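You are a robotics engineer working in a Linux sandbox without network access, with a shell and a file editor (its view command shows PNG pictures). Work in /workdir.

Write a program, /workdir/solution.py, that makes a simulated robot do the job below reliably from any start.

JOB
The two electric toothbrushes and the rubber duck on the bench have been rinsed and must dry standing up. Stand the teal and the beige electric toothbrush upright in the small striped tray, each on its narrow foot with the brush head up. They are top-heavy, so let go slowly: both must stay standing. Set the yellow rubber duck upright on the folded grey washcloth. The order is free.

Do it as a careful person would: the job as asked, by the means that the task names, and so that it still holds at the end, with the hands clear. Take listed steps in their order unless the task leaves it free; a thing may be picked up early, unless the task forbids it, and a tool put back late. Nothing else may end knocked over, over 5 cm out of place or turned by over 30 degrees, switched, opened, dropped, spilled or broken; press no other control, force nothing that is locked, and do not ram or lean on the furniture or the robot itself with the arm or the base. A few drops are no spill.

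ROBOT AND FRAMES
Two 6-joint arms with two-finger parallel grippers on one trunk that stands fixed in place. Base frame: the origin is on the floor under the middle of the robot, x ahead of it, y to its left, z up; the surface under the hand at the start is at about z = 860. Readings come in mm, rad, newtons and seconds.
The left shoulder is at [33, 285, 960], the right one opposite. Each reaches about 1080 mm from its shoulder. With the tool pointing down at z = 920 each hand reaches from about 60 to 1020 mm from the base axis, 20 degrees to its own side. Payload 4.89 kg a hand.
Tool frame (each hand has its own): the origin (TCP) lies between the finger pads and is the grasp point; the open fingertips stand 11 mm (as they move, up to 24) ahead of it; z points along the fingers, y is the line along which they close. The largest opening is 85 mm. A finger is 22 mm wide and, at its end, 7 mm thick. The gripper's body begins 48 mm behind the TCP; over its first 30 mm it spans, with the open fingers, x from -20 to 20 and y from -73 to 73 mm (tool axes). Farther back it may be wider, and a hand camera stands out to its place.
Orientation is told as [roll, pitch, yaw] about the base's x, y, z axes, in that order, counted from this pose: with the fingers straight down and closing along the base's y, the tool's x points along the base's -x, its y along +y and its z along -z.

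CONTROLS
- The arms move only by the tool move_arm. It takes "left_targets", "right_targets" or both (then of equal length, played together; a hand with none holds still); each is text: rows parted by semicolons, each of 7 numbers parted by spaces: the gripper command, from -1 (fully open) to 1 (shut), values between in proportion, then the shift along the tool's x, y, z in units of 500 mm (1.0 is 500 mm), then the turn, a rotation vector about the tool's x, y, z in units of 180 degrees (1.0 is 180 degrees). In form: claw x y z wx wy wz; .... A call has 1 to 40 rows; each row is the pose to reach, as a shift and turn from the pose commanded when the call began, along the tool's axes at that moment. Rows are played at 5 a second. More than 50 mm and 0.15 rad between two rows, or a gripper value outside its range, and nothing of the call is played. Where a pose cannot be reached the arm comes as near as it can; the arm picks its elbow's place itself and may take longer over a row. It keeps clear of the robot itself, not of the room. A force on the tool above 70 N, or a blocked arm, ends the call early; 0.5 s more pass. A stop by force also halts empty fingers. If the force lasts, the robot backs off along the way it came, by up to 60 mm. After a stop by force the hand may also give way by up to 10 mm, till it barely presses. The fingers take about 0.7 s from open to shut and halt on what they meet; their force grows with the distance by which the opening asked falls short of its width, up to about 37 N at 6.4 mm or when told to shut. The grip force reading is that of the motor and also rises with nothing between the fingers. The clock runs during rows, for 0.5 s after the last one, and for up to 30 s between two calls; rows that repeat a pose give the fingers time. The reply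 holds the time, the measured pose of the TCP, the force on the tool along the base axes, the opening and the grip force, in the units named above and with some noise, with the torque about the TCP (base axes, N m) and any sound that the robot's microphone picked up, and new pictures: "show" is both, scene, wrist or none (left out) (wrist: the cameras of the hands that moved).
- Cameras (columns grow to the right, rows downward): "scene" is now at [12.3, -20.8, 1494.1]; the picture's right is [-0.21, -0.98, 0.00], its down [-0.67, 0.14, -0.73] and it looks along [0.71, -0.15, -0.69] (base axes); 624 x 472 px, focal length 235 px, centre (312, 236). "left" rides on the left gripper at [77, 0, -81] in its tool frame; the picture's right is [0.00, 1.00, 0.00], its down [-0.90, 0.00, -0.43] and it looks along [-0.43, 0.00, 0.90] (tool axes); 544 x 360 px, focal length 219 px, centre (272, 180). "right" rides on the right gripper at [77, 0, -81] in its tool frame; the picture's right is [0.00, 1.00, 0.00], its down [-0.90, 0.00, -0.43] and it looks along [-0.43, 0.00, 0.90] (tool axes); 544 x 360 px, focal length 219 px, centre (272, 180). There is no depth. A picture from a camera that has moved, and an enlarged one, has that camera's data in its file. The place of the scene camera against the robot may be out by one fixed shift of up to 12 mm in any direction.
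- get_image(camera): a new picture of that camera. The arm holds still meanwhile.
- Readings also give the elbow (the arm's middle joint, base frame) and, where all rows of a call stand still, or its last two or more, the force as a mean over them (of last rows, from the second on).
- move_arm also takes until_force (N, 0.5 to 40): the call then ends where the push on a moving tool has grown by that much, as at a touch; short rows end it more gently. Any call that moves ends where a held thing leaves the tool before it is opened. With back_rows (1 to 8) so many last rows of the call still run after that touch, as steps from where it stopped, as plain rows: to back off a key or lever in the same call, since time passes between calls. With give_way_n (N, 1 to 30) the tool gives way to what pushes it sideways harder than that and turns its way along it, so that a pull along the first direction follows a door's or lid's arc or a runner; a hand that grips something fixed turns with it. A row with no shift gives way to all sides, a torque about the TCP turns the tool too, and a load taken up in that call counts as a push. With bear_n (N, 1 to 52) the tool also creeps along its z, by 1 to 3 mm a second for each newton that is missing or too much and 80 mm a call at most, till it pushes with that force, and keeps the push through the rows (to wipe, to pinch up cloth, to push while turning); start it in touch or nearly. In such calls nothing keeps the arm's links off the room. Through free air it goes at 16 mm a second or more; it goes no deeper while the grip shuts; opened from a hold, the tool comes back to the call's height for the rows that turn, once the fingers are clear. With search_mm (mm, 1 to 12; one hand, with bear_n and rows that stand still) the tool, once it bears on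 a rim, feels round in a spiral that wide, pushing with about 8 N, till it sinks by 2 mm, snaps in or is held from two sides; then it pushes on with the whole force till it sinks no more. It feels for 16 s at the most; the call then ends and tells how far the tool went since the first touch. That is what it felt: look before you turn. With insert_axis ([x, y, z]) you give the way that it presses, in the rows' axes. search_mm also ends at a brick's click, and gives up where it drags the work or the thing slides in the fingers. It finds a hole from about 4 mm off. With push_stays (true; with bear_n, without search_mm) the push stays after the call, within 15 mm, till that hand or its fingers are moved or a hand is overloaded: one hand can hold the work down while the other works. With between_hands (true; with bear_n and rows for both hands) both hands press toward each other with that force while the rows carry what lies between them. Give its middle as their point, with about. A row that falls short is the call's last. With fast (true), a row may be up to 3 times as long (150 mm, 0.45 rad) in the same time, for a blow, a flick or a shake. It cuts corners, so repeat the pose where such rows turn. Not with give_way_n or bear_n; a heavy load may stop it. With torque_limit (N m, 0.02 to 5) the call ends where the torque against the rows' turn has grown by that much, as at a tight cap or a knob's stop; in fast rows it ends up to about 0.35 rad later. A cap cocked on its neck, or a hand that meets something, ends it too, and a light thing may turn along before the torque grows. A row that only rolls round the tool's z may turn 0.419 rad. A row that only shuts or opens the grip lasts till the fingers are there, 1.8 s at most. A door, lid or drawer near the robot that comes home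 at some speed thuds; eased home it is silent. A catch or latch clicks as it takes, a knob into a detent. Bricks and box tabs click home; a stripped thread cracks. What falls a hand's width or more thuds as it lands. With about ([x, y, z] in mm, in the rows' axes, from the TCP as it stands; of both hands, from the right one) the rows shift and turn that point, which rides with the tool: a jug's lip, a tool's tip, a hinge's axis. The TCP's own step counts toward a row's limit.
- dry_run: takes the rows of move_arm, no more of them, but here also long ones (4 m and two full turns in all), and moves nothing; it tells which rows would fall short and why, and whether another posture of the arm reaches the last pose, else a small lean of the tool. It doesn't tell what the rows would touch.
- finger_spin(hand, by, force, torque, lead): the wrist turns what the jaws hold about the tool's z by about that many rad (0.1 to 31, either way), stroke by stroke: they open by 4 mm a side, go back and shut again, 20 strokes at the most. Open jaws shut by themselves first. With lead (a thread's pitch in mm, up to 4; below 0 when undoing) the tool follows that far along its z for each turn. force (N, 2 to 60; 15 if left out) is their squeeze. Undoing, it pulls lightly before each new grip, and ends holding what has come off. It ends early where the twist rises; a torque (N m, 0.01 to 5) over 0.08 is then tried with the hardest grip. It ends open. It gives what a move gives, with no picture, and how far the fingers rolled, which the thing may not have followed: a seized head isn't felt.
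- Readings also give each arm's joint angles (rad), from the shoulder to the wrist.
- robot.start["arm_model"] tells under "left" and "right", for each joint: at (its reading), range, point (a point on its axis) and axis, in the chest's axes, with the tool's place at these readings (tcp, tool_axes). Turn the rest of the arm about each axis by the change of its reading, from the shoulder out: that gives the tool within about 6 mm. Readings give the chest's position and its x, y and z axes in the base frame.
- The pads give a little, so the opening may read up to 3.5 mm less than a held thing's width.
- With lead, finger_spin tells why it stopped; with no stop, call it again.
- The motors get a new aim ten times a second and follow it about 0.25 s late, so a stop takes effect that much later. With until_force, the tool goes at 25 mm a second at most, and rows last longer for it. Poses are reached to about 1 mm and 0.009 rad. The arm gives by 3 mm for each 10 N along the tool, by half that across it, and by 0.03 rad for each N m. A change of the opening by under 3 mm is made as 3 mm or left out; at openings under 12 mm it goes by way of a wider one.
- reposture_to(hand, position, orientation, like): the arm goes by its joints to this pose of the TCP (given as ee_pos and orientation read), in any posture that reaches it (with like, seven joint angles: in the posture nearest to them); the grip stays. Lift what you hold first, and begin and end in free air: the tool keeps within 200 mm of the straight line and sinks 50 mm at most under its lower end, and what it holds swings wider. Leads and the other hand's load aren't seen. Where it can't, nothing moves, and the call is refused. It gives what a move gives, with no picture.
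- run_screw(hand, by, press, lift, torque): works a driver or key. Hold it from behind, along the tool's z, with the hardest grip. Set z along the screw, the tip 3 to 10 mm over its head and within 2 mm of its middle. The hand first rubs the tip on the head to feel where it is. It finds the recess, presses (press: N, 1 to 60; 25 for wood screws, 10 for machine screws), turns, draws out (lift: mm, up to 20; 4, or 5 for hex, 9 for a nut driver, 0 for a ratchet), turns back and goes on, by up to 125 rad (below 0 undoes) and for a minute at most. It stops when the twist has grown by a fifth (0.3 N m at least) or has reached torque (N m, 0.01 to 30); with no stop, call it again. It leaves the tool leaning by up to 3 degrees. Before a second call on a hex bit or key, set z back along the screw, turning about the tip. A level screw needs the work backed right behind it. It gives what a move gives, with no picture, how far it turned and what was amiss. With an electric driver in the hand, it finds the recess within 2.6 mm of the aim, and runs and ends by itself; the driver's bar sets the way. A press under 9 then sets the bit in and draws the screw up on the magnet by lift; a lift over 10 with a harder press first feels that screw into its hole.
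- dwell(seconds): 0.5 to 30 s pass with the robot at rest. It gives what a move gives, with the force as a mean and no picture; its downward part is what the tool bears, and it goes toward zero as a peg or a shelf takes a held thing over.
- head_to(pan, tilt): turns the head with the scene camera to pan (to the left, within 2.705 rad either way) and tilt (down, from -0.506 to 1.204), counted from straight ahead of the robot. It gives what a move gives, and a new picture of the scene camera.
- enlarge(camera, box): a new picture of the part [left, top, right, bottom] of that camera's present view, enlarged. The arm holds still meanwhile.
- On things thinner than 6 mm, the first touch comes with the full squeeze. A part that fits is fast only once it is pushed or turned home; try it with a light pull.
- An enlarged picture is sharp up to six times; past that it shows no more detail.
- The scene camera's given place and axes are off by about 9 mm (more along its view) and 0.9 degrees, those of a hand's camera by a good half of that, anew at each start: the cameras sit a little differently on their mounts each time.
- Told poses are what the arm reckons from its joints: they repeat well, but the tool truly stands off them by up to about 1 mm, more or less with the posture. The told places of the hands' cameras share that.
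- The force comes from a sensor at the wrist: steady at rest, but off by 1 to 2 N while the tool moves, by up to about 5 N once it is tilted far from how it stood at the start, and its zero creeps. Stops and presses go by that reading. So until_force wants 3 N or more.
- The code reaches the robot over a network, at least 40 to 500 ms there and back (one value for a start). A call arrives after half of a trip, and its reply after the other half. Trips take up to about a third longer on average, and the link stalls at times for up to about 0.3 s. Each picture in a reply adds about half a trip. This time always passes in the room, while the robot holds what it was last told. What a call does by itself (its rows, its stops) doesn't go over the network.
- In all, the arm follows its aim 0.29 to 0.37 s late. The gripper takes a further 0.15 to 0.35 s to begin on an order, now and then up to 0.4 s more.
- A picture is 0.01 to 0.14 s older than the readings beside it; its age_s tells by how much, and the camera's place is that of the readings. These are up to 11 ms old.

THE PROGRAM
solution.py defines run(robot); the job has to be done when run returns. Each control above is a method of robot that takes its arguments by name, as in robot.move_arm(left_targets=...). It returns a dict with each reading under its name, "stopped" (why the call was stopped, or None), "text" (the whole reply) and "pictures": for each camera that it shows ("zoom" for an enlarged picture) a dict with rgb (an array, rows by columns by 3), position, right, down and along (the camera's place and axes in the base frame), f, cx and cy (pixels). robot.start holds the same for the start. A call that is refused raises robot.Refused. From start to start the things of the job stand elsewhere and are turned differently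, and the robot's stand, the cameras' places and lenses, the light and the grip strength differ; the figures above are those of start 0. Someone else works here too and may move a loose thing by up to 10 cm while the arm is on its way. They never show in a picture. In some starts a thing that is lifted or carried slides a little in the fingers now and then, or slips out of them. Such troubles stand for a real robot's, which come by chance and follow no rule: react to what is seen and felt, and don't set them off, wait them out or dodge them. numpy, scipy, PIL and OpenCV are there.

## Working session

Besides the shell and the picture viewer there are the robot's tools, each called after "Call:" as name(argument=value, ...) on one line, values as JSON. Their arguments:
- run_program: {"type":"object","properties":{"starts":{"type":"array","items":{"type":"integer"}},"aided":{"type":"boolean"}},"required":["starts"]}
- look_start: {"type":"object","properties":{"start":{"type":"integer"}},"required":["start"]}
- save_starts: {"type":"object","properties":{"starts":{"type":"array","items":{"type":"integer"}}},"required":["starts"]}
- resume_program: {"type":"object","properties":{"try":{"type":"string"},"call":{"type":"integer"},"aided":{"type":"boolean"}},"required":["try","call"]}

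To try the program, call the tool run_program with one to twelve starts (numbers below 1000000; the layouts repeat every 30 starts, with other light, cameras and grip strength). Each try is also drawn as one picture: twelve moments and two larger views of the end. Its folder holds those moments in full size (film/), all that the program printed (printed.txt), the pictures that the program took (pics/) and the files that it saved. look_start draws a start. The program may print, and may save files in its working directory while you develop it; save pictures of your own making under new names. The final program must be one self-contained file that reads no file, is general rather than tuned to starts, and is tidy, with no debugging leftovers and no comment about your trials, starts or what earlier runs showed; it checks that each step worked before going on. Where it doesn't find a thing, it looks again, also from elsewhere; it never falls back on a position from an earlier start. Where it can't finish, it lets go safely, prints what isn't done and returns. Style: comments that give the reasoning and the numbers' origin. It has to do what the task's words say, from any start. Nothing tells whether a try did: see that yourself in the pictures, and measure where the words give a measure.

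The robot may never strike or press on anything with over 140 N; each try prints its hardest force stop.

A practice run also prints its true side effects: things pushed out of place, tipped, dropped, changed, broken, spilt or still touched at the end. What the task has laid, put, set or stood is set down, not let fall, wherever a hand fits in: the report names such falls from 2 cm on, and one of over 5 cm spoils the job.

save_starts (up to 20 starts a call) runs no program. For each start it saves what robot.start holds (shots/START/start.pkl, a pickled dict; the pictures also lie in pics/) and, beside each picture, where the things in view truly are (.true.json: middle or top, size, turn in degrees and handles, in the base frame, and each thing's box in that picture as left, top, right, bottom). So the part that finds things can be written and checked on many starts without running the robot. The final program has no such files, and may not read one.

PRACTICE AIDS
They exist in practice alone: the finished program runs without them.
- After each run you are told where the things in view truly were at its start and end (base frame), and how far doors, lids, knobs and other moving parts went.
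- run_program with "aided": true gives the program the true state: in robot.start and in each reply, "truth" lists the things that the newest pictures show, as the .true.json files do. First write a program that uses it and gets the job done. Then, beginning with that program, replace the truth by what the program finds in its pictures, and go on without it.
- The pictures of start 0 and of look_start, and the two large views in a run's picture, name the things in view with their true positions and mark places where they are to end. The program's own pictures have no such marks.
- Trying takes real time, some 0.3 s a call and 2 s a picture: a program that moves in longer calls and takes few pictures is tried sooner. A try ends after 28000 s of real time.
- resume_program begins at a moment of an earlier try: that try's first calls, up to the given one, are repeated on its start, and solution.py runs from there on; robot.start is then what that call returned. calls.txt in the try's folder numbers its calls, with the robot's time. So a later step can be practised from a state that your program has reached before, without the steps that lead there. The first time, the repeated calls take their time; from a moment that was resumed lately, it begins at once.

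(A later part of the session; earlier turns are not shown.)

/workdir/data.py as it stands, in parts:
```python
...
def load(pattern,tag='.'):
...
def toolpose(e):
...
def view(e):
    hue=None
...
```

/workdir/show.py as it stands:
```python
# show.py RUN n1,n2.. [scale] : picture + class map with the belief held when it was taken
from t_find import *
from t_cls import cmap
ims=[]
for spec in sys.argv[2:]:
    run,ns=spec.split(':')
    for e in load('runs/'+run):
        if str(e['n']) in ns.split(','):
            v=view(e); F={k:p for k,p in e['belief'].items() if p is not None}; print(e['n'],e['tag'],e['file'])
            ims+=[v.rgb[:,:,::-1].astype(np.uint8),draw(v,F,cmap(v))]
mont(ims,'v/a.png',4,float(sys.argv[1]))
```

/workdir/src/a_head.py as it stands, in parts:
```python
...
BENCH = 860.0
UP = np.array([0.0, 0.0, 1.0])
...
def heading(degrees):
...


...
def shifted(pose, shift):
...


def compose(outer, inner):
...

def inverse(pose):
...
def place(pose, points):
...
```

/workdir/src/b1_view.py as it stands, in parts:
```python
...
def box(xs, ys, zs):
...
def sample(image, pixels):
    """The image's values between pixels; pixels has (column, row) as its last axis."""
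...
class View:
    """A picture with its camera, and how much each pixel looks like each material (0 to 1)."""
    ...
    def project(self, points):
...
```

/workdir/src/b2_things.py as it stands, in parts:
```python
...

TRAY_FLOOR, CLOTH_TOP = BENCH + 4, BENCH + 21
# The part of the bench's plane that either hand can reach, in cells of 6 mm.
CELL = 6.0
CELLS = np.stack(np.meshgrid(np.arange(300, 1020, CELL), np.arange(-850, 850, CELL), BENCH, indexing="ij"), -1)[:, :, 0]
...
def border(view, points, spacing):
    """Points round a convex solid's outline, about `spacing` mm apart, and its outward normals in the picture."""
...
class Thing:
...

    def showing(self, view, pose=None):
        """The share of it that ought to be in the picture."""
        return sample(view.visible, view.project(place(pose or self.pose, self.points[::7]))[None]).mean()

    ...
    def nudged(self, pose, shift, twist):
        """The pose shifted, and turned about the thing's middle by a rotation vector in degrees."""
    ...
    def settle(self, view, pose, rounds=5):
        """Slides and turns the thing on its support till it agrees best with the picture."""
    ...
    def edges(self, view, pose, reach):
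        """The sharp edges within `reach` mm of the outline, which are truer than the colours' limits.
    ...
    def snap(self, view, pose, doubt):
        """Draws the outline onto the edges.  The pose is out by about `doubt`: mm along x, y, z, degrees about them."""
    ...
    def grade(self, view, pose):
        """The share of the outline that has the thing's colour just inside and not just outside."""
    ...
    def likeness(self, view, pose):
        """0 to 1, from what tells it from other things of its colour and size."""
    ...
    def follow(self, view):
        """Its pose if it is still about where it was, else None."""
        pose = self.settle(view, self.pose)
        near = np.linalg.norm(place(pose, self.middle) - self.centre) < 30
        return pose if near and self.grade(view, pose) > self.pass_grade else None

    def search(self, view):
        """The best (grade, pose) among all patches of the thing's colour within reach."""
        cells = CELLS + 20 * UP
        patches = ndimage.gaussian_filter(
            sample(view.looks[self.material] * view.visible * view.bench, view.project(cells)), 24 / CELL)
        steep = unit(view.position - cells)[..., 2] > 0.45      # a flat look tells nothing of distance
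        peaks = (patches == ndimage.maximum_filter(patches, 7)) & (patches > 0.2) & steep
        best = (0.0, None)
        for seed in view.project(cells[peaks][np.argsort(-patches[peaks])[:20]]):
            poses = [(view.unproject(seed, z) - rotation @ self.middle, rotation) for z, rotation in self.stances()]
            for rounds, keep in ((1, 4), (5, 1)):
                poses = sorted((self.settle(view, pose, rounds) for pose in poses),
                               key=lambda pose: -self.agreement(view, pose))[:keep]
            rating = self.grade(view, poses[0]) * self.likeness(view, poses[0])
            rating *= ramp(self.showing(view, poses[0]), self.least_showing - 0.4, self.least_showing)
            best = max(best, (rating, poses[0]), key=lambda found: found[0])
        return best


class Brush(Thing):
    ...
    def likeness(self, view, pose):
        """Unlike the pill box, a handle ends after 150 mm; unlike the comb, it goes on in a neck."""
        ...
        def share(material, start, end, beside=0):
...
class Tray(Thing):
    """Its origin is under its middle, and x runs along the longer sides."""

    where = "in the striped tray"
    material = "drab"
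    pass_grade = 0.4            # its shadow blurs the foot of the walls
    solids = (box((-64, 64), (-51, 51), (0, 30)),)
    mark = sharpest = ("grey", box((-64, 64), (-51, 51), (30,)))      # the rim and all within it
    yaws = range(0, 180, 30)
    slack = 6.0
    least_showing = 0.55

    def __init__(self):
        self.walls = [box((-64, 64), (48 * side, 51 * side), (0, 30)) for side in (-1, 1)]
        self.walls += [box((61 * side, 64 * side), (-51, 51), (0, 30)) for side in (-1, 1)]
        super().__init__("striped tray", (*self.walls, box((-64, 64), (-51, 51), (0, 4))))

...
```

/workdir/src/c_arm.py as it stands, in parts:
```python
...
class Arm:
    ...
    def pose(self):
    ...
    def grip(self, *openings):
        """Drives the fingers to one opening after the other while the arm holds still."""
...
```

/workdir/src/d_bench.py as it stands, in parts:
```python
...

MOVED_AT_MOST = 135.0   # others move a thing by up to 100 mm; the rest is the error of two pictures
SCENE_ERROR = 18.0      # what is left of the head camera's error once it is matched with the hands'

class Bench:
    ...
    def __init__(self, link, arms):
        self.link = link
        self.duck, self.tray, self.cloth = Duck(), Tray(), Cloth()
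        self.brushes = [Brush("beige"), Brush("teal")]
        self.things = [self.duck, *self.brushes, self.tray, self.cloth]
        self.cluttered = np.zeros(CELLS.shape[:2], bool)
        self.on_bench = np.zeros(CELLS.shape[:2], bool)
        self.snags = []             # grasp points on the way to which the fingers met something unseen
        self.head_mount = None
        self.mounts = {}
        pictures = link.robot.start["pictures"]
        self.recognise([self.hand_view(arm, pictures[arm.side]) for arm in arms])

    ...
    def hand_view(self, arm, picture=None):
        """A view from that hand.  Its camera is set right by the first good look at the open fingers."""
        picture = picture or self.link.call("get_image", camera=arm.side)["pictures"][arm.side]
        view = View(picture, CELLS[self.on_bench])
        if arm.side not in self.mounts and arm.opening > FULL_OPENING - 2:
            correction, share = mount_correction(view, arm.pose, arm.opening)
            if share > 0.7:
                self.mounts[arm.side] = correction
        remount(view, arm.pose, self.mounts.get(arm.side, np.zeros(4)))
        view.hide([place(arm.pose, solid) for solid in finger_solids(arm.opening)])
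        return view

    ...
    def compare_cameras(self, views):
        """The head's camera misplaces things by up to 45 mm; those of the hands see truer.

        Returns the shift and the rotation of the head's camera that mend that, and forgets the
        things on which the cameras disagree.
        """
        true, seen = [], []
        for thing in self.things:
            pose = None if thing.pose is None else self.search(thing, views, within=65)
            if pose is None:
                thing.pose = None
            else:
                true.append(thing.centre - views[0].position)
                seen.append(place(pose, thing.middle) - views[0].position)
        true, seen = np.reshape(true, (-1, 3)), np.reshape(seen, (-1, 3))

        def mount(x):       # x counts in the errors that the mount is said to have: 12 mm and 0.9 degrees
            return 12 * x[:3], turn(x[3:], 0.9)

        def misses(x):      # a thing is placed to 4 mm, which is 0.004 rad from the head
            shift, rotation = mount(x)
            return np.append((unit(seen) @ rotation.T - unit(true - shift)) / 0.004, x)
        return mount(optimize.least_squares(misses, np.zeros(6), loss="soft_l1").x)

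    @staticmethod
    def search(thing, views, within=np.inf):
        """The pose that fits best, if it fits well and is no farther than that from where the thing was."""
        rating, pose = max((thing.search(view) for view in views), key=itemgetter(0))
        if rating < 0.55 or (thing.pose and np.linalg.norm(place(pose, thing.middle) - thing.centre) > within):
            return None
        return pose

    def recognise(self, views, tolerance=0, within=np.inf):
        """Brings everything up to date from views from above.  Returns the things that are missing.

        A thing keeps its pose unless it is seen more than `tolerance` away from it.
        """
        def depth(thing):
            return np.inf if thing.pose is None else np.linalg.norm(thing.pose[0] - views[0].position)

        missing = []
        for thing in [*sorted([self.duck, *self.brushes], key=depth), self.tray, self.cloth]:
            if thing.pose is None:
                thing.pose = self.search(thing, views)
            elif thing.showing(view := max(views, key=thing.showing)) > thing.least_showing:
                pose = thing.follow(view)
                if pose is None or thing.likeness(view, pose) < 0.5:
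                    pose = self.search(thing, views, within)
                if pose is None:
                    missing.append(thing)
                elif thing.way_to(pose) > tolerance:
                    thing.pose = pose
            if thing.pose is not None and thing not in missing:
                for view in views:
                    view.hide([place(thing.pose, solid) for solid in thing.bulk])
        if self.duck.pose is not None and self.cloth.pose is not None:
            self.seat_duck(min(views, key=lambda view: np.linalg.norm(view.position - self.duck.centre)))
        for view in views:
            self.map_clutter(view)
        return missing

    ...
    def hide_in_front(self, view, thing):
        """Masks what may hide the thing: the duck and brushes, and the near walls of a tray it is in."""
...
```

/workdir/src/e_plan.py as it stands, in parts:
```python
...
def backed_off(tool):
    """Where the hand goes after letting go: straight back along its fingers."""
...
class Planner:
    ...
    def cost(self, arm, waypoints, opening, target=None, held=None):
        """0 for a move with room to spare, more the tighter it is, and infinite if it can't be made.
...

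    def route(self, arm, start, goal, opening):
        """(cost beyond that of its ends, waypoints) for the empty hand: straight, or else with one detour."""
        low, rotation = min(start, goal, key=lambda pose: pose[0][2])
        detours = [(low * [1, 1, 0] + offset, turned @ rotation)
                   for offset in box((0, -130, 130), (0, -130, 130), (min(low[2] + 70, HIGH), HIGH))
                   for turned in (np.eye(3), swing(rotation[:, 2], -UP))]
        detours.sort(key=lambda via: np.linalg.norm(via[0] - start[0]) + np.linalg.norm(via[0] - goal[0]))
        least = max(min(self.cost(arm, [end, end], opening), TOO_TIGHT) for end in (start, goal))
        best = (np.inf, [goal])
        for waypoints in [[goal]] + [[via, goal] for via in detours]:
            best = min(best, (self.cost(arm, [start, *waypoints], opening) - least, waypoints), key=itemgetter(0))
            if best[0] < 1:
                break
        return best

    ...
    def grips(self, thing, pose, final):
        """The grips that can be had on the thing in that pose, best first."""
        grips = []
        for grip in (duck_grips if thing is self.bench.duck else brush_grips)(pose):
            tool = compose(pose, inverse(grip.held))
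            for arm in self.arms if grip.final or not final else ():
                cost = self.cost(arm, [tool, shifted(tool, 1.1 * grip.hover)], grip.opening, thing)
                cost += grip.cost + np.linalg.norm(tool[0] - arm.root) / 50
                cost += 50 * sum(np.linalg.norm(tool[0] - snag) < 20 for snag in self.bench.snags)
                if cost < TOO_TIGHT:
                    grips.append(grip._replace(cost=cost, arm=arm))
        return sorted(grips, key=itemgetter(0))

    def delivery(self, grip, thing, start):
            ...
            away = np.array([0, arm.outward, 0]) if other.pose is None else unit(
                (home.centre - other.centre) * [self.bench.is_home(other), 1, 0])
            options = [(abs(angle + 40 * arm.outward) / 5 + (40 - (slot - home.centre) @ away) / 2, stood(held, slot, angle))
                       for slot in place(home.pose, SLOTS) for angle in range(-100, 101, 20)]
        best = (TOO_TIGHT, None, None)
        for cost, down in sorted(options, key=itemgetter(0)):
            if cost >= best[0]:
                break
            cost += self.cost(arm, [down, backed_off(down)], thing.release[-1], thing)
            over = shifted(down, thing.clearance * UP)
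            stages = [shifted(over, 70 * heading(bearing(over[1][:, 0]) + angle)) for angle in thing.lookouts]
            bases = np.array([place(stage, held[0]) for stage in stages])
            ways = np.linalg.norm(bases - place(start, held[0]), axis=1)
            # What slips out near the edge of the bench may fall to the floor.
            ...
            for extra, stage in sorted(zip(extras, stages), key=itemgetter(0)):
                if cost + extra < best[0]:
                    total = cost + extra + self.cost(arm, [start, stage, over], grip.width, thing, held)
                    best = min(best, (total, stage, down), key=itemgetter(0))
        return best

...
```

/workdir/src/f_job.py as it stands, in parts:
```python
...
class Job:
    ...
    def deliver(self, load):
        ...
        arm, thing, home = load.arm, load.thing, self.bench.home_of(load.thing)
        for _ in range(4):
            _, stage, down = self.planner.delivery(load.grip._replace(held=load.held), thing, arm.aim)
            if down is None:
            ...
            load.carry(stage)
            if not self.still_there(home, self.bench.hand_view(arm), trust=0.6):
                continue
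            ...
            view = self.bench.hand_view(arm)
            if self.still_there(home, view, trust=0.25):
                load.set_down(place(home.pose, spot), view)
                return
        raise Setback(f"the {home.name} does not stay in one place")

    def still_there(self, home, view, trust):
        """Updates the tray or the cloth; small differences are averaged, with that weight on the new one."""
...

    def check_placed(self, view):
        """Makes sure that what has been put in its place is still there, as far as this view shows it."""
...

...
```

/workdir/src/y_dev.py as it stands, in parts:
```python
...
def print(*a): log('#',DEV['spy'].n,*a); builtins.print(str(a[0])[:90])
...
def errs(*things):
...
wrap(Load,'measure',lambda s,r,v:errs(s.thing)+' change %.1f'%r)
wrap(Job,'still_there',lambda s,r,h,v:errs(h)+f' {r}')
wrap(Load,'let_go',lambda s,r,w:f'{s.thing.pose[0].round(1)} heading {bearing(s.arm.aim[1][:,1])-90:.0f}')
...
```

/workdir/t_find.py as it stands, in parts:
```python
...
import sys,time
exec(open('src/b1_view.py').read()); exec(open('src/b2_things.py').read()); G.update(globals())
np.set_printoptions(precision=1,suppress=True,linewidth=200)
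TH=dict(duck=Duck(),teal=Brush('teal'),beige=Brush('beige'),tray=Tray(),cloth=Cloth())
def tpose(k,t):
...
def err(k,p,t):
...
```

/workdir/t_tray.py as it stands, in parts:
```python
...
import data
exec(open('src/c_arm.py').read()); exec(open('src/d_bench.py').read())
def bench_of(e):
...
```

```bash
cd /workdir && python3 - <<'E'
s=open('src/b2_things.py').read()
s=s.replace('''    mark = sharpest = ("grey", box((-64, 64), (-51, 51), (30,)))      # the rim and all within it
''','''    mark = sharpest = ("grey", box((-64, 64), (-51, 51), (28,)))      # all within the rounded rim
''')
s=s.replace('''    def search(self, view):
        """The best (grade''','''    def pinpoint(self, view, guesses):
        """The best of these guesses at its pose, made as exact as a close view allows; None if none will do."""
        return next(iter(guesses), None)

    def search(self, view):
        """The best (grade''')
s+='''
    def pinpoint(self, view, guesses):
        """Seen flatly, its shadow passes for more of it; so the rim's edge decides.

        Along a rim that is truly there the edges weigh 0.4 to 0.6 on average, elsewhere about 0.2.
        """
        def support(pose):
            rim = border(view, place(pose, self.mark[1]), 1.0)[0]
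            showing = np.sum(sample(view.visible, view.project(rim)[None]) > 0.5)
            return self.edges(view, pose, 1.5)[3].sum() / max(showing, len(rim) / 3)
        best = max((self.snap(view, pose, (8, 8, 0, 0, 0, 8)) for pose in (self.pose, *guesses)), key=support)
        self.last = support(best)
        return best if support(best) > 0.3 else None
'''
open('src/b2_things.py','w').write(s)
E
cat > t_tray4.py <<'E'
from t_tray import *
R=[]; rng=np.random.default_rng(0); out={}
for e in load('runs/0[01][089125]_*','^(teal|beige):deliver$'):
    b=bench_of(e); v=view(e); b.hide_in_front(v,b.tray); t=b.tray; T=tpose('tray',e['W']['tray'])
    if t.showing(v,T)<.3: continue
    n=lambda p:np.linalg.norm(err('tray',p,e['W']['tray'])[0])+abs(err('tray',p,e['W']['tray'])[1])
    for d in (4,12,25,50,90):
        t.pose=t.nudged(T,d*heading(rng.uniform(0,360)),rng.normal(0,min(d/3,12))*UP); t0=time.time()
        g=t.follow(v) or b.search(t,[v],135)
        p=t.pinpoint(v,[g] if g else [])
        kind='none' if p is None else 'right' if n(p)<7 else 'wrong-stayed' if np.linalg.norm(p[0]-t.pose[0])<14 else 'wrong-moved'
        out.setdefault((d,kind),[]).append((t.last,n(p) if p else 0,time.time()-t0))
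        if kind.startswith('wrong') or (d==4 and p is None): print(e['run'],e['n'],d,kind,round(t.last,2),p and round(n(p)))
np.set_printoptions(precision=2)
for k in sorted(out): a=np.array(out[k]); print(k,len(a),np.percentile(a[:,0],[0,5,50,100]),a[:,1].mean().round(1),a[:,2].max().round(1))
E
time python3 t_tray4.py
```

```text
runs/009_start45 92 25 wrong-stayed 0.38 22
runs/010_start36 101 50 wrong-stayed 0.32 49
runs/011_start14 138 25 wrong-moved 0.34 10
runs/015_start60 61 50 wrong-stayed 0.34 52
runs/015_start63 158 12 wrong-stayed 0.35 9
runs/015_start63 158 50 wrong-moved 0.41 31
runs/015_start68 80 12 wrong-stayed 0.32 15
runs/015_start83 48 25 wrong-moved 0.5 11
runs/015_start85 60 50 wrong-moved 0.35 36
runs/015_start86 70 25 wrong-moved 0.44 9
runs/015_start86 70 50 wrong-stayed 0.32 54
runs/015_start86 72 25 wrong-moved 0.34 10
runs/015_start86 72 50 wrong-moved 0.33 12
runs/015_start86 72 90 wrong-moved 0.33 12
(4, 'right') 126 [0.3  0.41 0.52 0.58] 2.0 0.1
(12, 'none') 1 [0.3 0.3 0.3 0.3] 0.0 0.1
(12, 'right') 123 [0.36 0.4  0.52 0.58] 2.1 0.2
(12, 'wrong-stayed') 2 [0.32 0.32 0.34 0.35] 12.1 0.1
(25, 'none') 8 [0.17 0.19 0.25 0.29] 0.0 0.1
(25, 'right') 113 [0.36 0.43 0.53 0.58] 2.0 0.2
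(25, 'wrong-moved') 4 [0.34 0.34 0.39 0.5 ] 10.1 0.1
(25, 'wrong-stayed') 1 [0.38 0.38 0.38 0.38] 22.0 0.0
(50, 'none') 37 [0.12 0.12 0.17 0.3 ] 0.0 0.2
(50, 'right') 83 [0.4  0.45 0.53 0.58] 1.7 0.3
(50, 'wrong-moved') 3 [0.33 0.33 0.35 0.41] 26.5 0.1
(50, 'wrong-stayed') 3 [0.32 0.32 0.32 0.34] 51.9 0.1
(90, 'none') 41 [0.   0.09 0.17 0.29] 0.0 0.2
(90, 'right') 84 [0.4  0.45 0.53 0.58] 1.7 0.3
(90, 'wrong-moved') 1 [0.33 0.33 0.33 0.33] 12.2 0.1
real	1m8.042s
user	1m8.135s
sys	0m0.090s
```

```bash
cd /workdir && python3 - <<'E'
s=open('src/b2_things.py').read()
s=s.replace('''    def pinpoint(self, view, guesses):
        """The best of these guesses at its pose, made as exact as a close view allows; None if none will do."""
        return next(iter(guesses), None)

''','')
s=s[:s.index("    def pinpoint(self, view, guesses):")]
s+='''    def pinpoint(self, view):
        """Its pose in a low, close view, even if it has been moved; None if it is not to be seen.

        Seen so flatly, its shadow passes for more of it, so the edge of the rim decides.  Along the
        true rim the edges weigh 0.4 to 0.6 on average; with only two sides in place, about 0.3.
        """
        best = (0.37, None)
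        for shift in [0 * UP] + [way * heading(angle) for way in (35, 80) for angle in range(0, 360, 45)]:
            guess = shifted(self.pose, shift)
            for pose in (guess, self.settle(view, guess)):
                pose = self.snap(view, pose, (8, 8, 0, 0, 0, 8))
                rim = border(view, place(pose, self.mark[1]), 1.0)[0]
                showing = max(np.sum(sample(view.visible, view.project(rim)[None]) > 0.5), len(rim) / 3)
                best = max(best, (self.edges(view, pose, 1.5)[3].sum() / showing, pose), key=itemgetter(0))
            if best[0] > 0.5:
                break
        self.last = best[0]
        return best[1]
'''
open('src/b2_things.py','w').write(s)
t=open('t_tray4.py').read()
t=t.replace("""        g=t.follow(v) or b.search(t,[v],135)
        p=t.pinpoint(v,[g] if g else [])""","        p=t.pinpoint(v)")
open('t_tray4.py','w').write(t)
E
time python3 t_tray4.py
```

```text
runs/008_start0 105 90 wrong-moved 0.5 371
runs/009_start36 100 4 none 0.37 None
runs/009_start36 102 4 none 0.37 None
runs/009_start36 102 12 wrong-moved 0.43 432
runs/009_start36 102 25 wrong-moved 0.42 432
runs/009_start36 102 50 wrong-moved 0.42 432
runs/010_start11 117 90 wrong-moved 0.52 140
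runs/010_start5 99 90 wrong-moved 0.38 218
runs/015_start63 39 25 wrong-moved 0.38 8
runs/015_start63 158 50 wrong-moved 0.41 31
runs/015_start68 80 90 wrong-moved 0.38 146
runs/015_start74 91 25 wrong-moved 0.5 453
runs/015_start83 48 25 wrong-moved 0.5 11
runs/015_start83 48 50 wrong-moved 0.5 11
runs/015_start83 48 90 wrong-moved 0.5 11
runs/015_start83 81 90 wrong-moved 0.44 108
runs/015_start85 60 90 wrong-moved 0.52 216
runs/015_start86 72 90 wrong-moved 0.45 259
(4, 'none') 2 [0.37 0.37 0.37 0.37] 0.0 1.4
(4, 'right') 124 [0.37 0.42 0.52 0.58] 2.0 1.9
(12, 'none') 2 [0.37 0.37 0.37 0.37] 0.0 2.0
(12, 'right') 123 [0.38 0.41 0.52 0.58] 2.1 1.9
(12, 'wrong-moved') 1 [0.43 0.43 0.43 0.43] 432.3 1.3
(25, 'none') 2 [0.37 0.37 0.37 0.37] 0.0 1.4
(25, 'right') 120 [0.39 0.43 0.53 0.58] 2.0 1.8
(25, 'wrong-moved') 4 [0.38 0.38 0.46 0.5 ] 225.9 1.5
(50, 'none') 4 [0.37 0.37 0.37 0.37] 0.0 1.7
(50, 'right') 119 [0.37 0.43 0.52 0.58] 2.0 2.1
(50, 'wrong-moved') 3 [0.41 0.41 0.42 0.5 ] 158.1 1.6
(90, 'none') 3 [0.37 0.37 0.37 0.37] 0.0 1.5
(90, 'right') 115 [0.37 0.44 0.52 0.58] 2.0 1.9
(90, 'wrong-moved') 8 [0.38 0.38 0.48 0.52] 183.7 2.0
real	6m39.155s
user	6m39.345s
sys	0m0.258s
```

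```bash
cd /workdir && cat > t_tray5.py <<'E'
from t_tray import *
R=[]
for e in load('runs/0[01][089125]_*','^(teal|beige):deliver$'):
    b=bench_of(e); v=view(e); b.hide_in_front(v,b.tray); t=b.tray; T=tpose('tray',e['W']['tray'])
    if t.showing(v,T)<.3: continue
    q=t.snap(v,T,(8,8,0,0,0,8)); rim=border(v,place(q,t.mark[1]),1.)[0]; sh=(sample(v.visible,v.project(rim)[None])>.5).sum(); w=t.edges(v,q,1.5)[3]
    R.append((w.sum()/max(sh,len(rim)/3),len(w)/sh,w.mean(),v.rgb.mean(),v.share('grey',place(q,t.mark[1])),t.likeness(v,q),t.grade(v,q),e['run'],e['n']))
R.sort()
for r in R[:14]+R[-3:]: print(np.round(r[:7],2).tolist(),r[7:])
A=np.array([r[:7] for r in R]); np.set_printoptions(precision=2); print(np.percentile(A,[0,5,50],axis=0))
E
python3 t_tray5.py
```

```text
[0.32, 0.93, 0.34, 100.04, 1.0, 1.0, 0.81] ('runs/009_start36', 102)
[0.36, 0.95, 0.38, 99.02, 0.99, 1.0, 0.93] ('runs/009_start36', 100)
[0.37, 0.98, 0.38, 111.96, 0.99, 1.0, 0.88] ('runs/010_start5', 99)
[0.39, 0.93, 0.43, 140.75, 0.97, 1.0, 0.73] ('runs/015_start63', 39)
[0.4, 0.99, 0.4, 106.49, 0.99, 1.0, 1.0] ('runs/010_start36', 66)
[0.41, 0.91, 0.45, 158.11, 0.83, 1.0, 0.63] ('runs/015_start63', 83)
[0.41, 0.92, 0.45, 158.62, 0.82, 1.0, 0.68] ('runs/015_start63', 61)
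[0.42, 0.92, 0.45, 146.93, 0.96, 1.0, 0.93] ('runs/015_start63', 105)
[0.42, 1.0, 0.42, 109.04, 0.98, 1.0, 0.94] ('runs/015_start86', 72)
[0.42, 0.99, 0.42, 111.51, 0.97, 1.0, 0.86] ('runs/010_start36', 103)
[0.44, 0.98, 0.45, 114.24, 0.97, 1.0, 0.68] ('runs/010_start11', 117)
[0.44, 0.99, 0.45, 102.29, 0.98, 1.0, 1.0] ('runs/010_start5', 101)
[0.45, 0.99, 0.45, 107.39, 0.99, 1.0, 1.0] ('runs/008_start0', 107)
[0.45, 0.98, 0.46, 105.96, 0.94, 1.0, 0.86] ('runs/015_start74', 91)
[0.57, 1.0, 0.57, 122.78, 0.98, 1.0, 0.94] ('runs/010_start4', 147)
[0.58, 1.0, 0.58, 138.67, 0.99, 1.0, 0.84] ('runs/011_start14', 189)
[0.58, 1.0, 0.58, 141.04, 0.99, 1.0, 0.78] ('runs/011_start14', 211)
[[  0.32   0.86   0.34  73.5    0.64   0.85   0.51]
 [  0.41   0.92   0.43  91.44   0.9    0.85   0.64]
 [  0.52   0.99   0.53 106.46   0.98   1.     0.88]]
```

```bash
cd /workdir && cat > t_tray6.py <<'E'
from t_tray import *
R=[]; rng=np.random.default_rng(1)
for i,e in enumerate(load('runs/0[01][089125]_*','^(teal|beige):deliver$')):
    b=bench_of(e); v=view(e); b.hide_in_front(v,b.tray); t=b.tray; T=tpose('tray',e['W']['tray'])
    if t.showing(v,T)<.3: continue
    n=lambda p:np.linalg.norm(err('tray',p,e['W']['tray'])[0])+abs(err('tray',p,e['W']['tray'])[1])
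    for d in (0,12,20,20,30,30,45,45,60,80,100,130):
        g=t.nudged(T,d*heading(rng.uniform(0,360)),rng.normal(0,min(d/3,8))*UP)
        for p in (g,t.settle(v,g)):
            q=t.snap(v,p,(8,8,0,0,0,8))
            if np.linalg.norm(q[0]-T[0])>200: continue
            rim=border(v,place(q,t.mark[1]),1.)[0]; sh=max((sample(v.visible,v.project(rim)[None])>.5).sum(),len(rim)/3); w=t.edges(v,q,1.5)[3]
            R.append((i,n(q),w.sum()/sh,(w>.15).sum()/sh,(w>.2).sum()/sh,(w>.25).sum()/sh,(w>.3).sum()/sh,v.share('grey',place(q,t.mark[1])),t.likeness(v,q),t.grade(v,q)))
np.save('v/tray6.npy',np.array(R))
E
time python3 t_tray6.py; cat > t_tray7.py <<'E'
import numpy as np
A=np.load('v/tray6.npy'); np.set_printoptions(precision=2,suppress=True,linewidth=150)
ok=A[:,1]<6; bad=A[:,1]>13
print(ok.sum(),bad.sum()); print(np.percentile(A[ok,2:],[0,1,5,50],axis=0)); print(np.percentile(A[bad,2:],[50,95,99,100],axis=0))
F={'mean':A[:,2],'mean*grey':A[:,2]*A[:,7],'mean*grey*like':A[:,2]*A[:,7]*A[:,8],'mean*grade':A[:,2]*A[:,9],'s2*grey':A[:,4]*A[:,7],'s25*grey':A[:,5]*A[:,7],'s25*grey*like':A[:,5]*A[:,7]*A[:,8],'s3*grey':A[:,6]*A[:,7],'mean*grey*grade':A[:,2]*A[:,7]*A[:,9],'s25*grey*grade':A[:,5]*A[:,7]*A[:,9]}
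for k,f in F.items():
    best=np.array([f[ok&(A[:,0]==i)].max() for i in np.unique(A[ok,0])]); wrongbest=sum(f[bad&(A[:,0]==i)].max(initial=0)>f[ok&(A[:,0]==i)].max() for i in np.unique(A[ok,0]))
    print(k,np.sort(best)[:5],np.sort(f[bad])[-5:],'bad over 2nd lowest good',(f[bad]>np.sort(best)[1]).sum(),'over lowest',(f[bad]>best.min()).sum(),'wrong best',wrongbest)
E
python3 t_tray7.py
```

```text
1366 1494
[[0.29 0.85 0.65 0.51 0.41 0.6  0.85 0.49]
 [0.36 0.88 0.84 0.61 0.45 0.64 0.85 0.56]
 [0.41 0.92 0.9  0.79 0.71 0.9  0.85 0.65]
 [0.52 0.98 0.98 0.97 0.95 0.98 1.   0.89]]
[[0.21 0.52 0.37 0.29 0.22 0.71 0.85 0.22]
 [0.38 0.81 0.71 0.65 0.59 0.98 1.   0.61]
 [0.43 0.89 0.8  0.75 0.7  1.   1.   0.78]
 [0.47 0.97 0.87 0.82 0.82 1.   1.   0.98]]
mean [0.32 0.36 0.38 0.39 0.4 ] [0.45 0.45 0.46 0.46 0.47] bad over 2nd lowest good 111 over lowest 241 wrong best 1
mean*grey [0.3  0.31 0.33 0.34 0.34] [0.42 0.43 0.43 0.43 0.43] bad over 2nd lowest good 134 over lowest 161 wrong best 1
mean*grey*like [0.3  0.31 0.33 0.34 0.34] [0.42 0.43 0.43 0.43 0.43] bad over 2nd lowest good 106 over lowest 127 wrong best 0
mean*grade [0.25 0.26 0.26 0.28 0.28] [0.32 0.32 0.32 0.32 0.32] bad over 2nd lowest good 27 over lowest 29 wrong best 0
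s2*grey [0.58 0.58 0.62 0.76 0.76] [0.78 0.78 0.82 0.83 0.84] bad over 2nd lowest good 111 over lowest 113 wrong best 1
s25*grey [0.58 0.58 0.61 0.65 0.68] [0.74 0.74 0.74 0.75 0.79] bad over 2nd lowest good 63 over lowest 64 wrong best 2
s25*grey*like [0.58 0.58 0.61 0.65 0.68] [0.72 0.72 0.73 0.75 0.79] bad over 2nd lowest good 41 over lowest 41 wrong best 0
s3*grey [0.47 0.49 0.57 0.58 0.6 ] [0.7  0.71 0.71 0.72 0.74] bad over 2nd lowest good 120 over lowest 145 wrong best 2
mean*grey*grade [0.22 0.23 0.24 0.25 0.28] [0.3  0.3  0.3  0.3  0.31] bad over 2nd lowest good 25 over lowest 31 wrong best 0
s25*grey*grade [0.43 0.48 0.5  0.51 0.52] [0.46 0.46 0.47 0.52 0.53] bad over 2nd lowest good 2 over lowest 9 wrong best 0
real	2m10.114s
user	2m10.286s
sys	0m0.112s
```

```bash
cd /workdir && python3 - <<'E'
s=open('src/b2_things.py').read()
s=s[:s.index("    def pinpoint(self, view):")]
s+='''    def rim_grade(self, view, pose):
        """Seen flatly, its shadow passes for more of it; so the rim has to be a sharp edge round grey."""
        rim = place(pose, self.mark[1])
        showing = sample(view.visible, view.project(border(view, rim, 1.0)[0])[None]) > 0.5
        sharp = np.sum(self.edges(view, pose, 1.5)[3] > 0.25) / max(showing.sum(), showing.size / 3)
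        return sharp * view.share("grey", rim) * self.grade(view, pose)

    def relocate(self, view):
        """The true rim is graded 0.45 to 1, one with only two sides in place 0.5 at most."""
        best = (0.38, None)
        for shift in [0 * UP] + [way * heading(angle) for way in (35, 80) for angle in range(0, 360, 45)]:
            guess = shifted(self.pose, shift)
            for pose in (guess, self.settle(view, guess)):
                pose = self.snap(view, pose, (8, 8, 0, 0, 0, 8))
                if self.is_near(pose, MOVED_AT_MOST):
                    best = max(best, (self.rim_grade(view, pose), pose), key=itemgetter(0))
            if best[0] > 0.65:
                break
        self.last = best[0]
        return best[1]
'''
s=s.replace('''    def showing(self, view, pose=None):''','''    def is_near(self, pose, limit):
        return np.linalg.norm(place(pose, self.middle) - self.centre) < limit

    def showing(self, view, pose=None):''')
s=s.replace('''        near = np.linalg.norm(place(pose, self.middle) - self.centre) < 30
        return pose if near and self.grade(view, pose) > self.pass_grade else None

    def search(self, view):
        """The best (grade, pose) among all patches of the thing's colour within reach."""
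''','''        return pose if self.is_near(pose, 30) and self.grade(view, pose) > self.pass_grade else None

    def relocate(self, view):
        """Its pose in a close view, even if someone has moved it; None if it is not to be seen."""
        return self.follow(view) or self.find([view], MOVED_AT_MOST)

    def find(self, views, within=np.inf):
        """The pose that fits best, if it fits well and is no farther than that from where the thing was."""
        rating, pose = max((self.search(view) for view in views), key=itemgetter(0))
        return pose if rating > 0.55 and (self.pose is None or self.is_near(pose, within)) else None

    def search(self, view):
        """The best (rating, pose) among all patches of the thing's colour within reach."""
''')
s=s.replace("key=lambda found: found[0])","key=itemgetter(0))")
s=s.replace('''TRAY_FLOOR, CLOTH_TOP = BENCH + 4, BENCH + 21
''','''TRAY_FLOOR, CLOTH_TOP = BENCH + 4, BENCH + 21
MOVED_AT_MOST = 135.0   # others move a thing by up to 100 mm; the rest is the error of two pictures
''')
open('src/b2_things.py','w').write(s)

d=open('src/d_bench.py').read()
d=d.replace('''MOVED_AT_MOST = 135.0   # others move a thing by up to 100 mm; the rest is the error of two pictures
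''','')
a=d.index("    @staticmethod\n    def search"); b=d.index("    def recognise")
d=d[:a]+d[b:]
d=d.replace("self.search(thing, views, within=65)","thing.find(views, within=65)").replace("self.search(thing, views, within)","thing.find(views, within)").replace("self.search(thing, views)","thing.find(views)")
d=d.replace('''        self.snags = []             # grasp points on the way to which the fingers met something unseen
''','''        self.snags = []             # places of the TCP where it met something unseen or could not see its goal
''')
d=d.replace('''        self.mounts = {}
''','''        self.mounts, self.wood_hues = {}, {}        # of the hands' cameras
''')
d=d.replace('''        view = View(picture, CELLS[self.on_bench])
''','''        view = View(picture, CELLS[self.on_bench], self.wood_hues.get(arm.side))
        self.wood_hues[arm.side] = view.wood_hue    # kept from the look straight down: seen flatly, wood pales
''')
open('src/d_bench.py','w').write(d)

p=open('src/e_plan.py').read()
p=p.replace('''                cost += 50 * sum(np.linalg.norm(tool[0] - snag) < 20 for snag in self.bench.snags)
''','')
p=p.replace("cost += grip.cost + np.linalg.norm(tool[0] - arm.root) / 50\n","cost += grip.cost + np.linalg.norm(tool[0] - arm.root) / 50 + self.snag_cost(tool)\n")
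p=p.replace('''    def route(self''','''    def snag_cost(self, tool):
        """Makes the hand try another way where one has failed."""
        return 50 * sum(np.linalg.norm(tool[0] - snag) < 20 for snag in self.bench.snags)

    def route(self''')
p=p.replace('''            cost += self.cost(arm, [down, backed_off(down)], thing.release[-1], thing)
            over = shifted(down, thing.clearance * UP)
''','''            over = shifted(down, thing.clearance * UP)
            cost += self.cost(arm, [down, backed_off(down)], thing.release[-1], thing) + self.snag_cost(over) / 4
''')
p=p.replace('''                    total = cost + extra + self.cost(arm, [start, stage, over], grip.width, thing, held)
                    best = min(best, (total, stage, down), key=itemgetter(0))
''','''                    extra += self.cost(arm, [start, stage, over], grip.width, thing, held) + self.snag_cost(stage) / 4
                    best = min(best, (cost + extra, stage, down), key=itemgetter(0))
''')
open('src/e_plan.py','w').write(p)

j=open('src/f_job.py').read()
j=j.replace('''            if not self.still_there(home, self.bench.hand_view(arm), trust=0.6):''','''            if not self.still_there(home, arm, self.bench.hand_view(arm)):''')
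j=j.replace('''            if self.still_there(home, view, trust=0.25):''','''            if self.still_there(home, arm, view):''')
j=j.replace('''        for _ in range(4):
            _, stage, down''','''        for _ in range(5):
            _, stage, down''')
j=j.replace('''f"the {home.name} does not stay in one place"''','''f"the {home.name} is out of sight or does not stay in one place"''')
a=j.index("    def still_there"); b=j.index("    def check_placed")
j=j[:a]+'''    def still_there(self, home, arm, view):
        """Whether the tray or the cloth is seen where it was; if so, the old and the new pose are averaged."""
        self.check_placed(view)
        self.bench.hide_in_front(view, home)
        pose = home.relocate(view)
        if pose is None:
            self.bench.snags.append(arm.aim[0])
            return False
        shift = pose[0] - home.pose[0]
        twist = Rotation.from_matrix(pose[1] @ home.pose[1].T).as_rotvec(degrees=True)
        stayed = np.linalg.norm(shift) < 14 and np.linalg.norm(twist) < 14      # twice what two pictures differ
        home.pose = home.nudged(home.pose, shift / 2, twist / 2) if stayed else pose
        return stayed

'''+j[b:]
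open('src/f_job.py','w').write(j)
y=open('src/y_dev.py').read()
y=y.replace("lambda s,r,h,v:errs(h)","lambda s,r,h,a,v:errs(h)")
open('src/y_dev.py','w').write(y)
t=open('t_tray4.py').read()
t=t.replace("t.pinpoint(v)","t.relocate(v)")
open('t_tray4.py','w').write(t)
E
grep -n "\.search(" src/*.py t_*.py | cut -c1-140; time python3 t_tray4.py
```

```text
src/b2_things.py:176:        rating, pose = max((self.search(view) for view in views), key=itemgetter(0))
t_cloth.py:17:        g,p=th.search(v)
t_false.py:10:        g,p=th.search(v); out.append(f'{k} {g:.2f}')
t_find.py:26:            g,p=th.search(v)
t_hand.py:6:        if k not in e['T'] or (k in('teal','beige') and not re.search('start|'+k+'_(hover|low)',e['tag'])) or (k=='duck' and not
t_search.py:8:        g,p=th.search(v); ok=False
runs/008_start0 77 50 wrong-moved 0.64 8
runs/009_start39 90 25 wrong-moved 0.91 8
runs/010_start11 117 90 wrong-moved 0.72 140
runs/015_start63 39 25 wrong-moved 0.52 8
runs/015_start63 39 90 wrong-moved 0.4 13
runs/015_start63 158 50 wrong-moved 0.54 8
runs/015_start83 48 4 wrong-stayed 0.63 11
runs/015_start83 48 12 wrong-moved 0.63 11
runs/015_start83 48 25 wrong-moved 0.63 11
runs/015_start83 48 50 wrong-moved 0.65 11
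runs/015_start83 48 90 wrong-moved 0.64 11
runs/015_start83 81 90 wrong-moved 0.41 108
runs/015_start86 70 50 wrong-moved 0.63 8
(4, 'right') 125 [0.39 0.57 0.81 0.98] 2.0 1.8
(4, 'wrong-stayed') 1 [0.63 0.63 0.63 0.63] 11.3 1.1
(12, 'none') 1 [0.38 0.38 0.38 0.38] 0.0 1.7
(12, 'right') 124 [0.4  0.57 0.79 0.99] 2.2 1.7
(12, 'wrong-moved') 1 [0.63 0.63 0.63 0.63] 11.3 1.1
(25, 'right') 123 [0.49 0.57 0.79 0.99] 2.1 1.9
(25, 'wrong-moved') 3 [0.52 0.53 0.63 0.91] 8.9 1.4
(50, 'none') 2 [0.38 0.38 0.38 0.38] 0.0 1.7
(50, 'right') 120 [0.4  0.57 0.8  0.98] 2.0 1.6
(50, 'wrong-moved') 4 [0.54 0.56 0.63 0.65] 8.8 1.9
(90, 'none') 2 [0.38 0.38 0.38 0.38] 0.0 1.9
(90, 'right') 120 [0.39 0.58 0.8  0.98] 2.1 1.8
(90, 'wrong-moved') 4 [0.4  0.4  0.52 0.72] 67.8 1.5
real	4m3.336s
user	4m3.518s
sys	0m0.239s
```

```bash
cd /workdir && sed -i '/self.last = best\[0\]/d' src/b2_things.py && cat > t_reg.py <<'E'
from t_tray import *
out={}
for e in load('runs/0[01][089125]_*',':(take|confirm|deliver/set_down/measure)|duck:deliver$'):
    k=e['tag'].split(':')[0]; step=e['tag'].split(':')[1].split('/')[-1]
    if 'measure' in e['tag']: step='measure'
    if step=='deliver': k='cloth'
    if k not in e['T'] or e['belief'].get(k) is None: continue
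    row=[]
    for fix in (False,True):
        data.FIX[0]=fix; b=bench_of(e); v=view(e); t=TH[k]; b.hide_in_front(v,t)
        if np.linalg.norm(err(k,t.pose,e['T'][k])[0])>20: break
        if step=='measure':
            tool=toolpose(e); v.position,v.axes=compose(inverse(tool),(v.position,v.axes)); h=compose(inverse(tool),t.pose)
            for _ in range(2): h=t.snap(v,h,(3,1.5,3,.5,4,.5))
            p=compose(tool,h); g=1
        else: p=t.settle(v,t.pose); g=t.grade(v,p)
        d,a=err(k,p,e['T'][k]); row+=[g,np.linalg.norm(d),abs(a)]
    if len(row)==6:
        out.setdefault((step,k),[]).append(row)
        if min(row[0],row[3])<.68: print(e['run'],e['n'],e['tag'],np.round(row,2).tolist())
np.set_printoptions(precision=2)
for k in sorted(out):
    A=np.array(out[k]); print(k,len(A),'grade min',A[:,[0,3]].min(0),'p5',np.percentile(A[:,[0,3]],5,axis=0),'err mean',A[:,[1,4]].mean(0),'max',A[:,[1,4]].max(0),'ang mean',A[:,[2,5]].mean(0),'max',A[:,[2,5]].max(0))
E
time python3 t_reg.py
```

```text
runs/009_start38 28 duck:deliver [0.22, 86.85, 13.25, 0.22, 87.23, 12.63]
runs/009_start38 30 duck:deliver [0.65, 5.42, 1.87, 0.65, 5.42, 1.87]
runs/010_start38 16 duck:deliver [0.22, 86.5, 14.5, 0.19, 87.7, 1.38]
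runs/010_start38 18 duck:deliver [0.63, 5.28, 2.0, 0.63, 5.28, 2.0]
runs/010_start5 16 duck:deliver [0.67, 2.19, 2.25, 0.69, 0.82, 1.62]
runs/011_start12 31 duck:take [0.67, 7.35, 34.38, 0.63, 7.35, 34.38]
runs/011_start14 16 duck:deliver [0.0, 9.9, 1.38, 0.0, 9.9, 1.38]
runs/011_start14 71 duck:deliver [0.03, 5.69, 6.38, 0.03, 5.69, 6.38]
runs/011_start14 238 duck:deliver [0.03, 5.5, 5.75, 0.03, 5.5, 5.75]
runs/011_start14 260 duck:deliver [0.06, 3.69, 2.0, 0.06, 3.94, 2.62]
runs/011_start14 282 duck:deliver [0.03, 4.57, 5.12, 0.03, 4.57, 5.12]
runs/012_start19 19 duck:deliver [0.18, 58.1, 18.88, 0.18, 58.1, 18.88]
runs/012_start20 30 duck:deliver [0.36, 368.81, 5.12, 0.36, 368.81, 5.12]
runs/012_start22 19 duck:deliver [0.48, 5.01, 10.62, 0.48, 5.01, 10.62]
runs/015_start63 54 beige:take [0.92, 0.54, 0.35, 0.5, 0.54, 0.35]
runs/015_start68 18 duck:deliver [0.66, 5.8, 3.25, 0.66, 5.8, 3.25]
runs/015_start85 18 duck:deliver [0.62, 48.18, 3.0, 0.61, 48.18, 3.0]
('confirm', 'beige') 31 grade min [0.78 0.83] p5 [0.84 0.85] err mean [3.4  3.66] max [7.1  7.98] ang mean [0.68 0.68] max [1.86 1.86]
('confirm', 'duck') 31 grade min [0.89 0.86] p5 [0.92 0.92] err mean [1.17 1.14] max [3.45 3.45] ang mean [0.82 0.82] max [2.25 2.25]
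('confirm', 'teal') 31 grade min [0.9 0.9] p5 [0.93 0.93] err mean [4.26 4.47] max [16.53 16.53] ang mean [0.65 0.65] max [1.66 1.66]
('deliver', 'cloth') 72 grade min [0. 0.] p5 [0.05 0.05] err mean [12.86 12.85] max [368.81 368.81] ang mean [2.22 2.07] max [18.88 18.88]
('measure', 'beige') 56 grade min [1. 1.] p5 [1. 1.] err mean [1.72 1.71] max [4.92 4.25] ang mean [1.21 1.3 ] max [4.45 4.39]
('measure', 'teal') 56 grade min [1. 1.] p5 [1. 1.] err mean [1.39 1.39] max [3.92 3.97] ang mean [2.07 2.04] max [49.42 49.41]
('take', 'beige') 176 grade min [0.72 0.5 ] p5 [0.93 0.93] err mean [2.11 2.17] max [15.16 14.73] ang mean [1.01 1.  ] max [6.59 6.59]
('take', 'duck') 110 grade min [0.67 0.63] p5 [0.81 0.81] err mean [1.31 1.3 ] max [9.05 9.05] ang mean [1.68 1.67] max [36.88 36.88]
('take', 'teal') 95 grade min [0.86 0.85] p5 [0.95 0.95] err mean [1.59 1.6 ] max [8.62 8.62] ang mean [0.58 0.58] max [6.32 6.32]
real	1m9.867s
user	1m9.557s
sys	0m0.342s
```

```bash
cd /workdir && python3 show.py 0.9 015_start63:54 015_start85:16,18 012_start19:19 012_start20:30 012_start22:19 011_start12:31 010_start38:16; grep -n "still_there.*cloth" runs/015_start85/log.txt runs/012_start{19,20,22}/log.txt runs/010_start38/log.txt
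```

```text
54 beige:take runs/015_start63/pics/068_right.png
16 duck:deliver runs/015_start85/pics/020_right.png
18 duck:deliver runs/015_start85/pics/022_right.png
19 duck:deliver runs/012_start19/pics/026_scene.png
30 duck:deliver runs/012_start20/pics/039_scene.png
19 duck:deliver runs/012_start22/pics/025_scene.png
31 duck:take runs/011_start12/pics/039_right.png
16 duck:deliver runs/010_start38/pics/020_left.png
runs/015_start85/log.txt:5:16 J.still_there 0.0s cloth [2 3 0] -1 True
runs/015_start85/log.txt:6:18 J.still_there 0.0s cloth [2 3 0] -1 True
runs/012_start19/log.txt:12:35 J.still_there 0.0s cloth [ 1 -4 0] -1 True
runs/012_start19/log.txt:13:37 J.still_there 0.0s cloth [ 1 -4 0] -1 True
runs/012_start20/log.txt:15:46 J.still_there 0.0s cloth [1 1 0] -1 True
runs/012_start20/log.txt:16:48 J.still_there 0.0s cloth [1 1 0] -1 True
runs/012_start22/log.txt:11:35 J.still_there 0.0s cloth [-1 2 0] 2 True
runs/012_start22/log.txt:12:37 J.still_there 0.0s cloth [-1 1 0] 2 True
runs/010_start38/log.txt:5:16 J.still_there 0.0s cloth [-6 -2 0] -2 True
runs/010_start38/log.txt:6:18 J.still_there 0.0s cloth [-6 -1 0] -2 True
```

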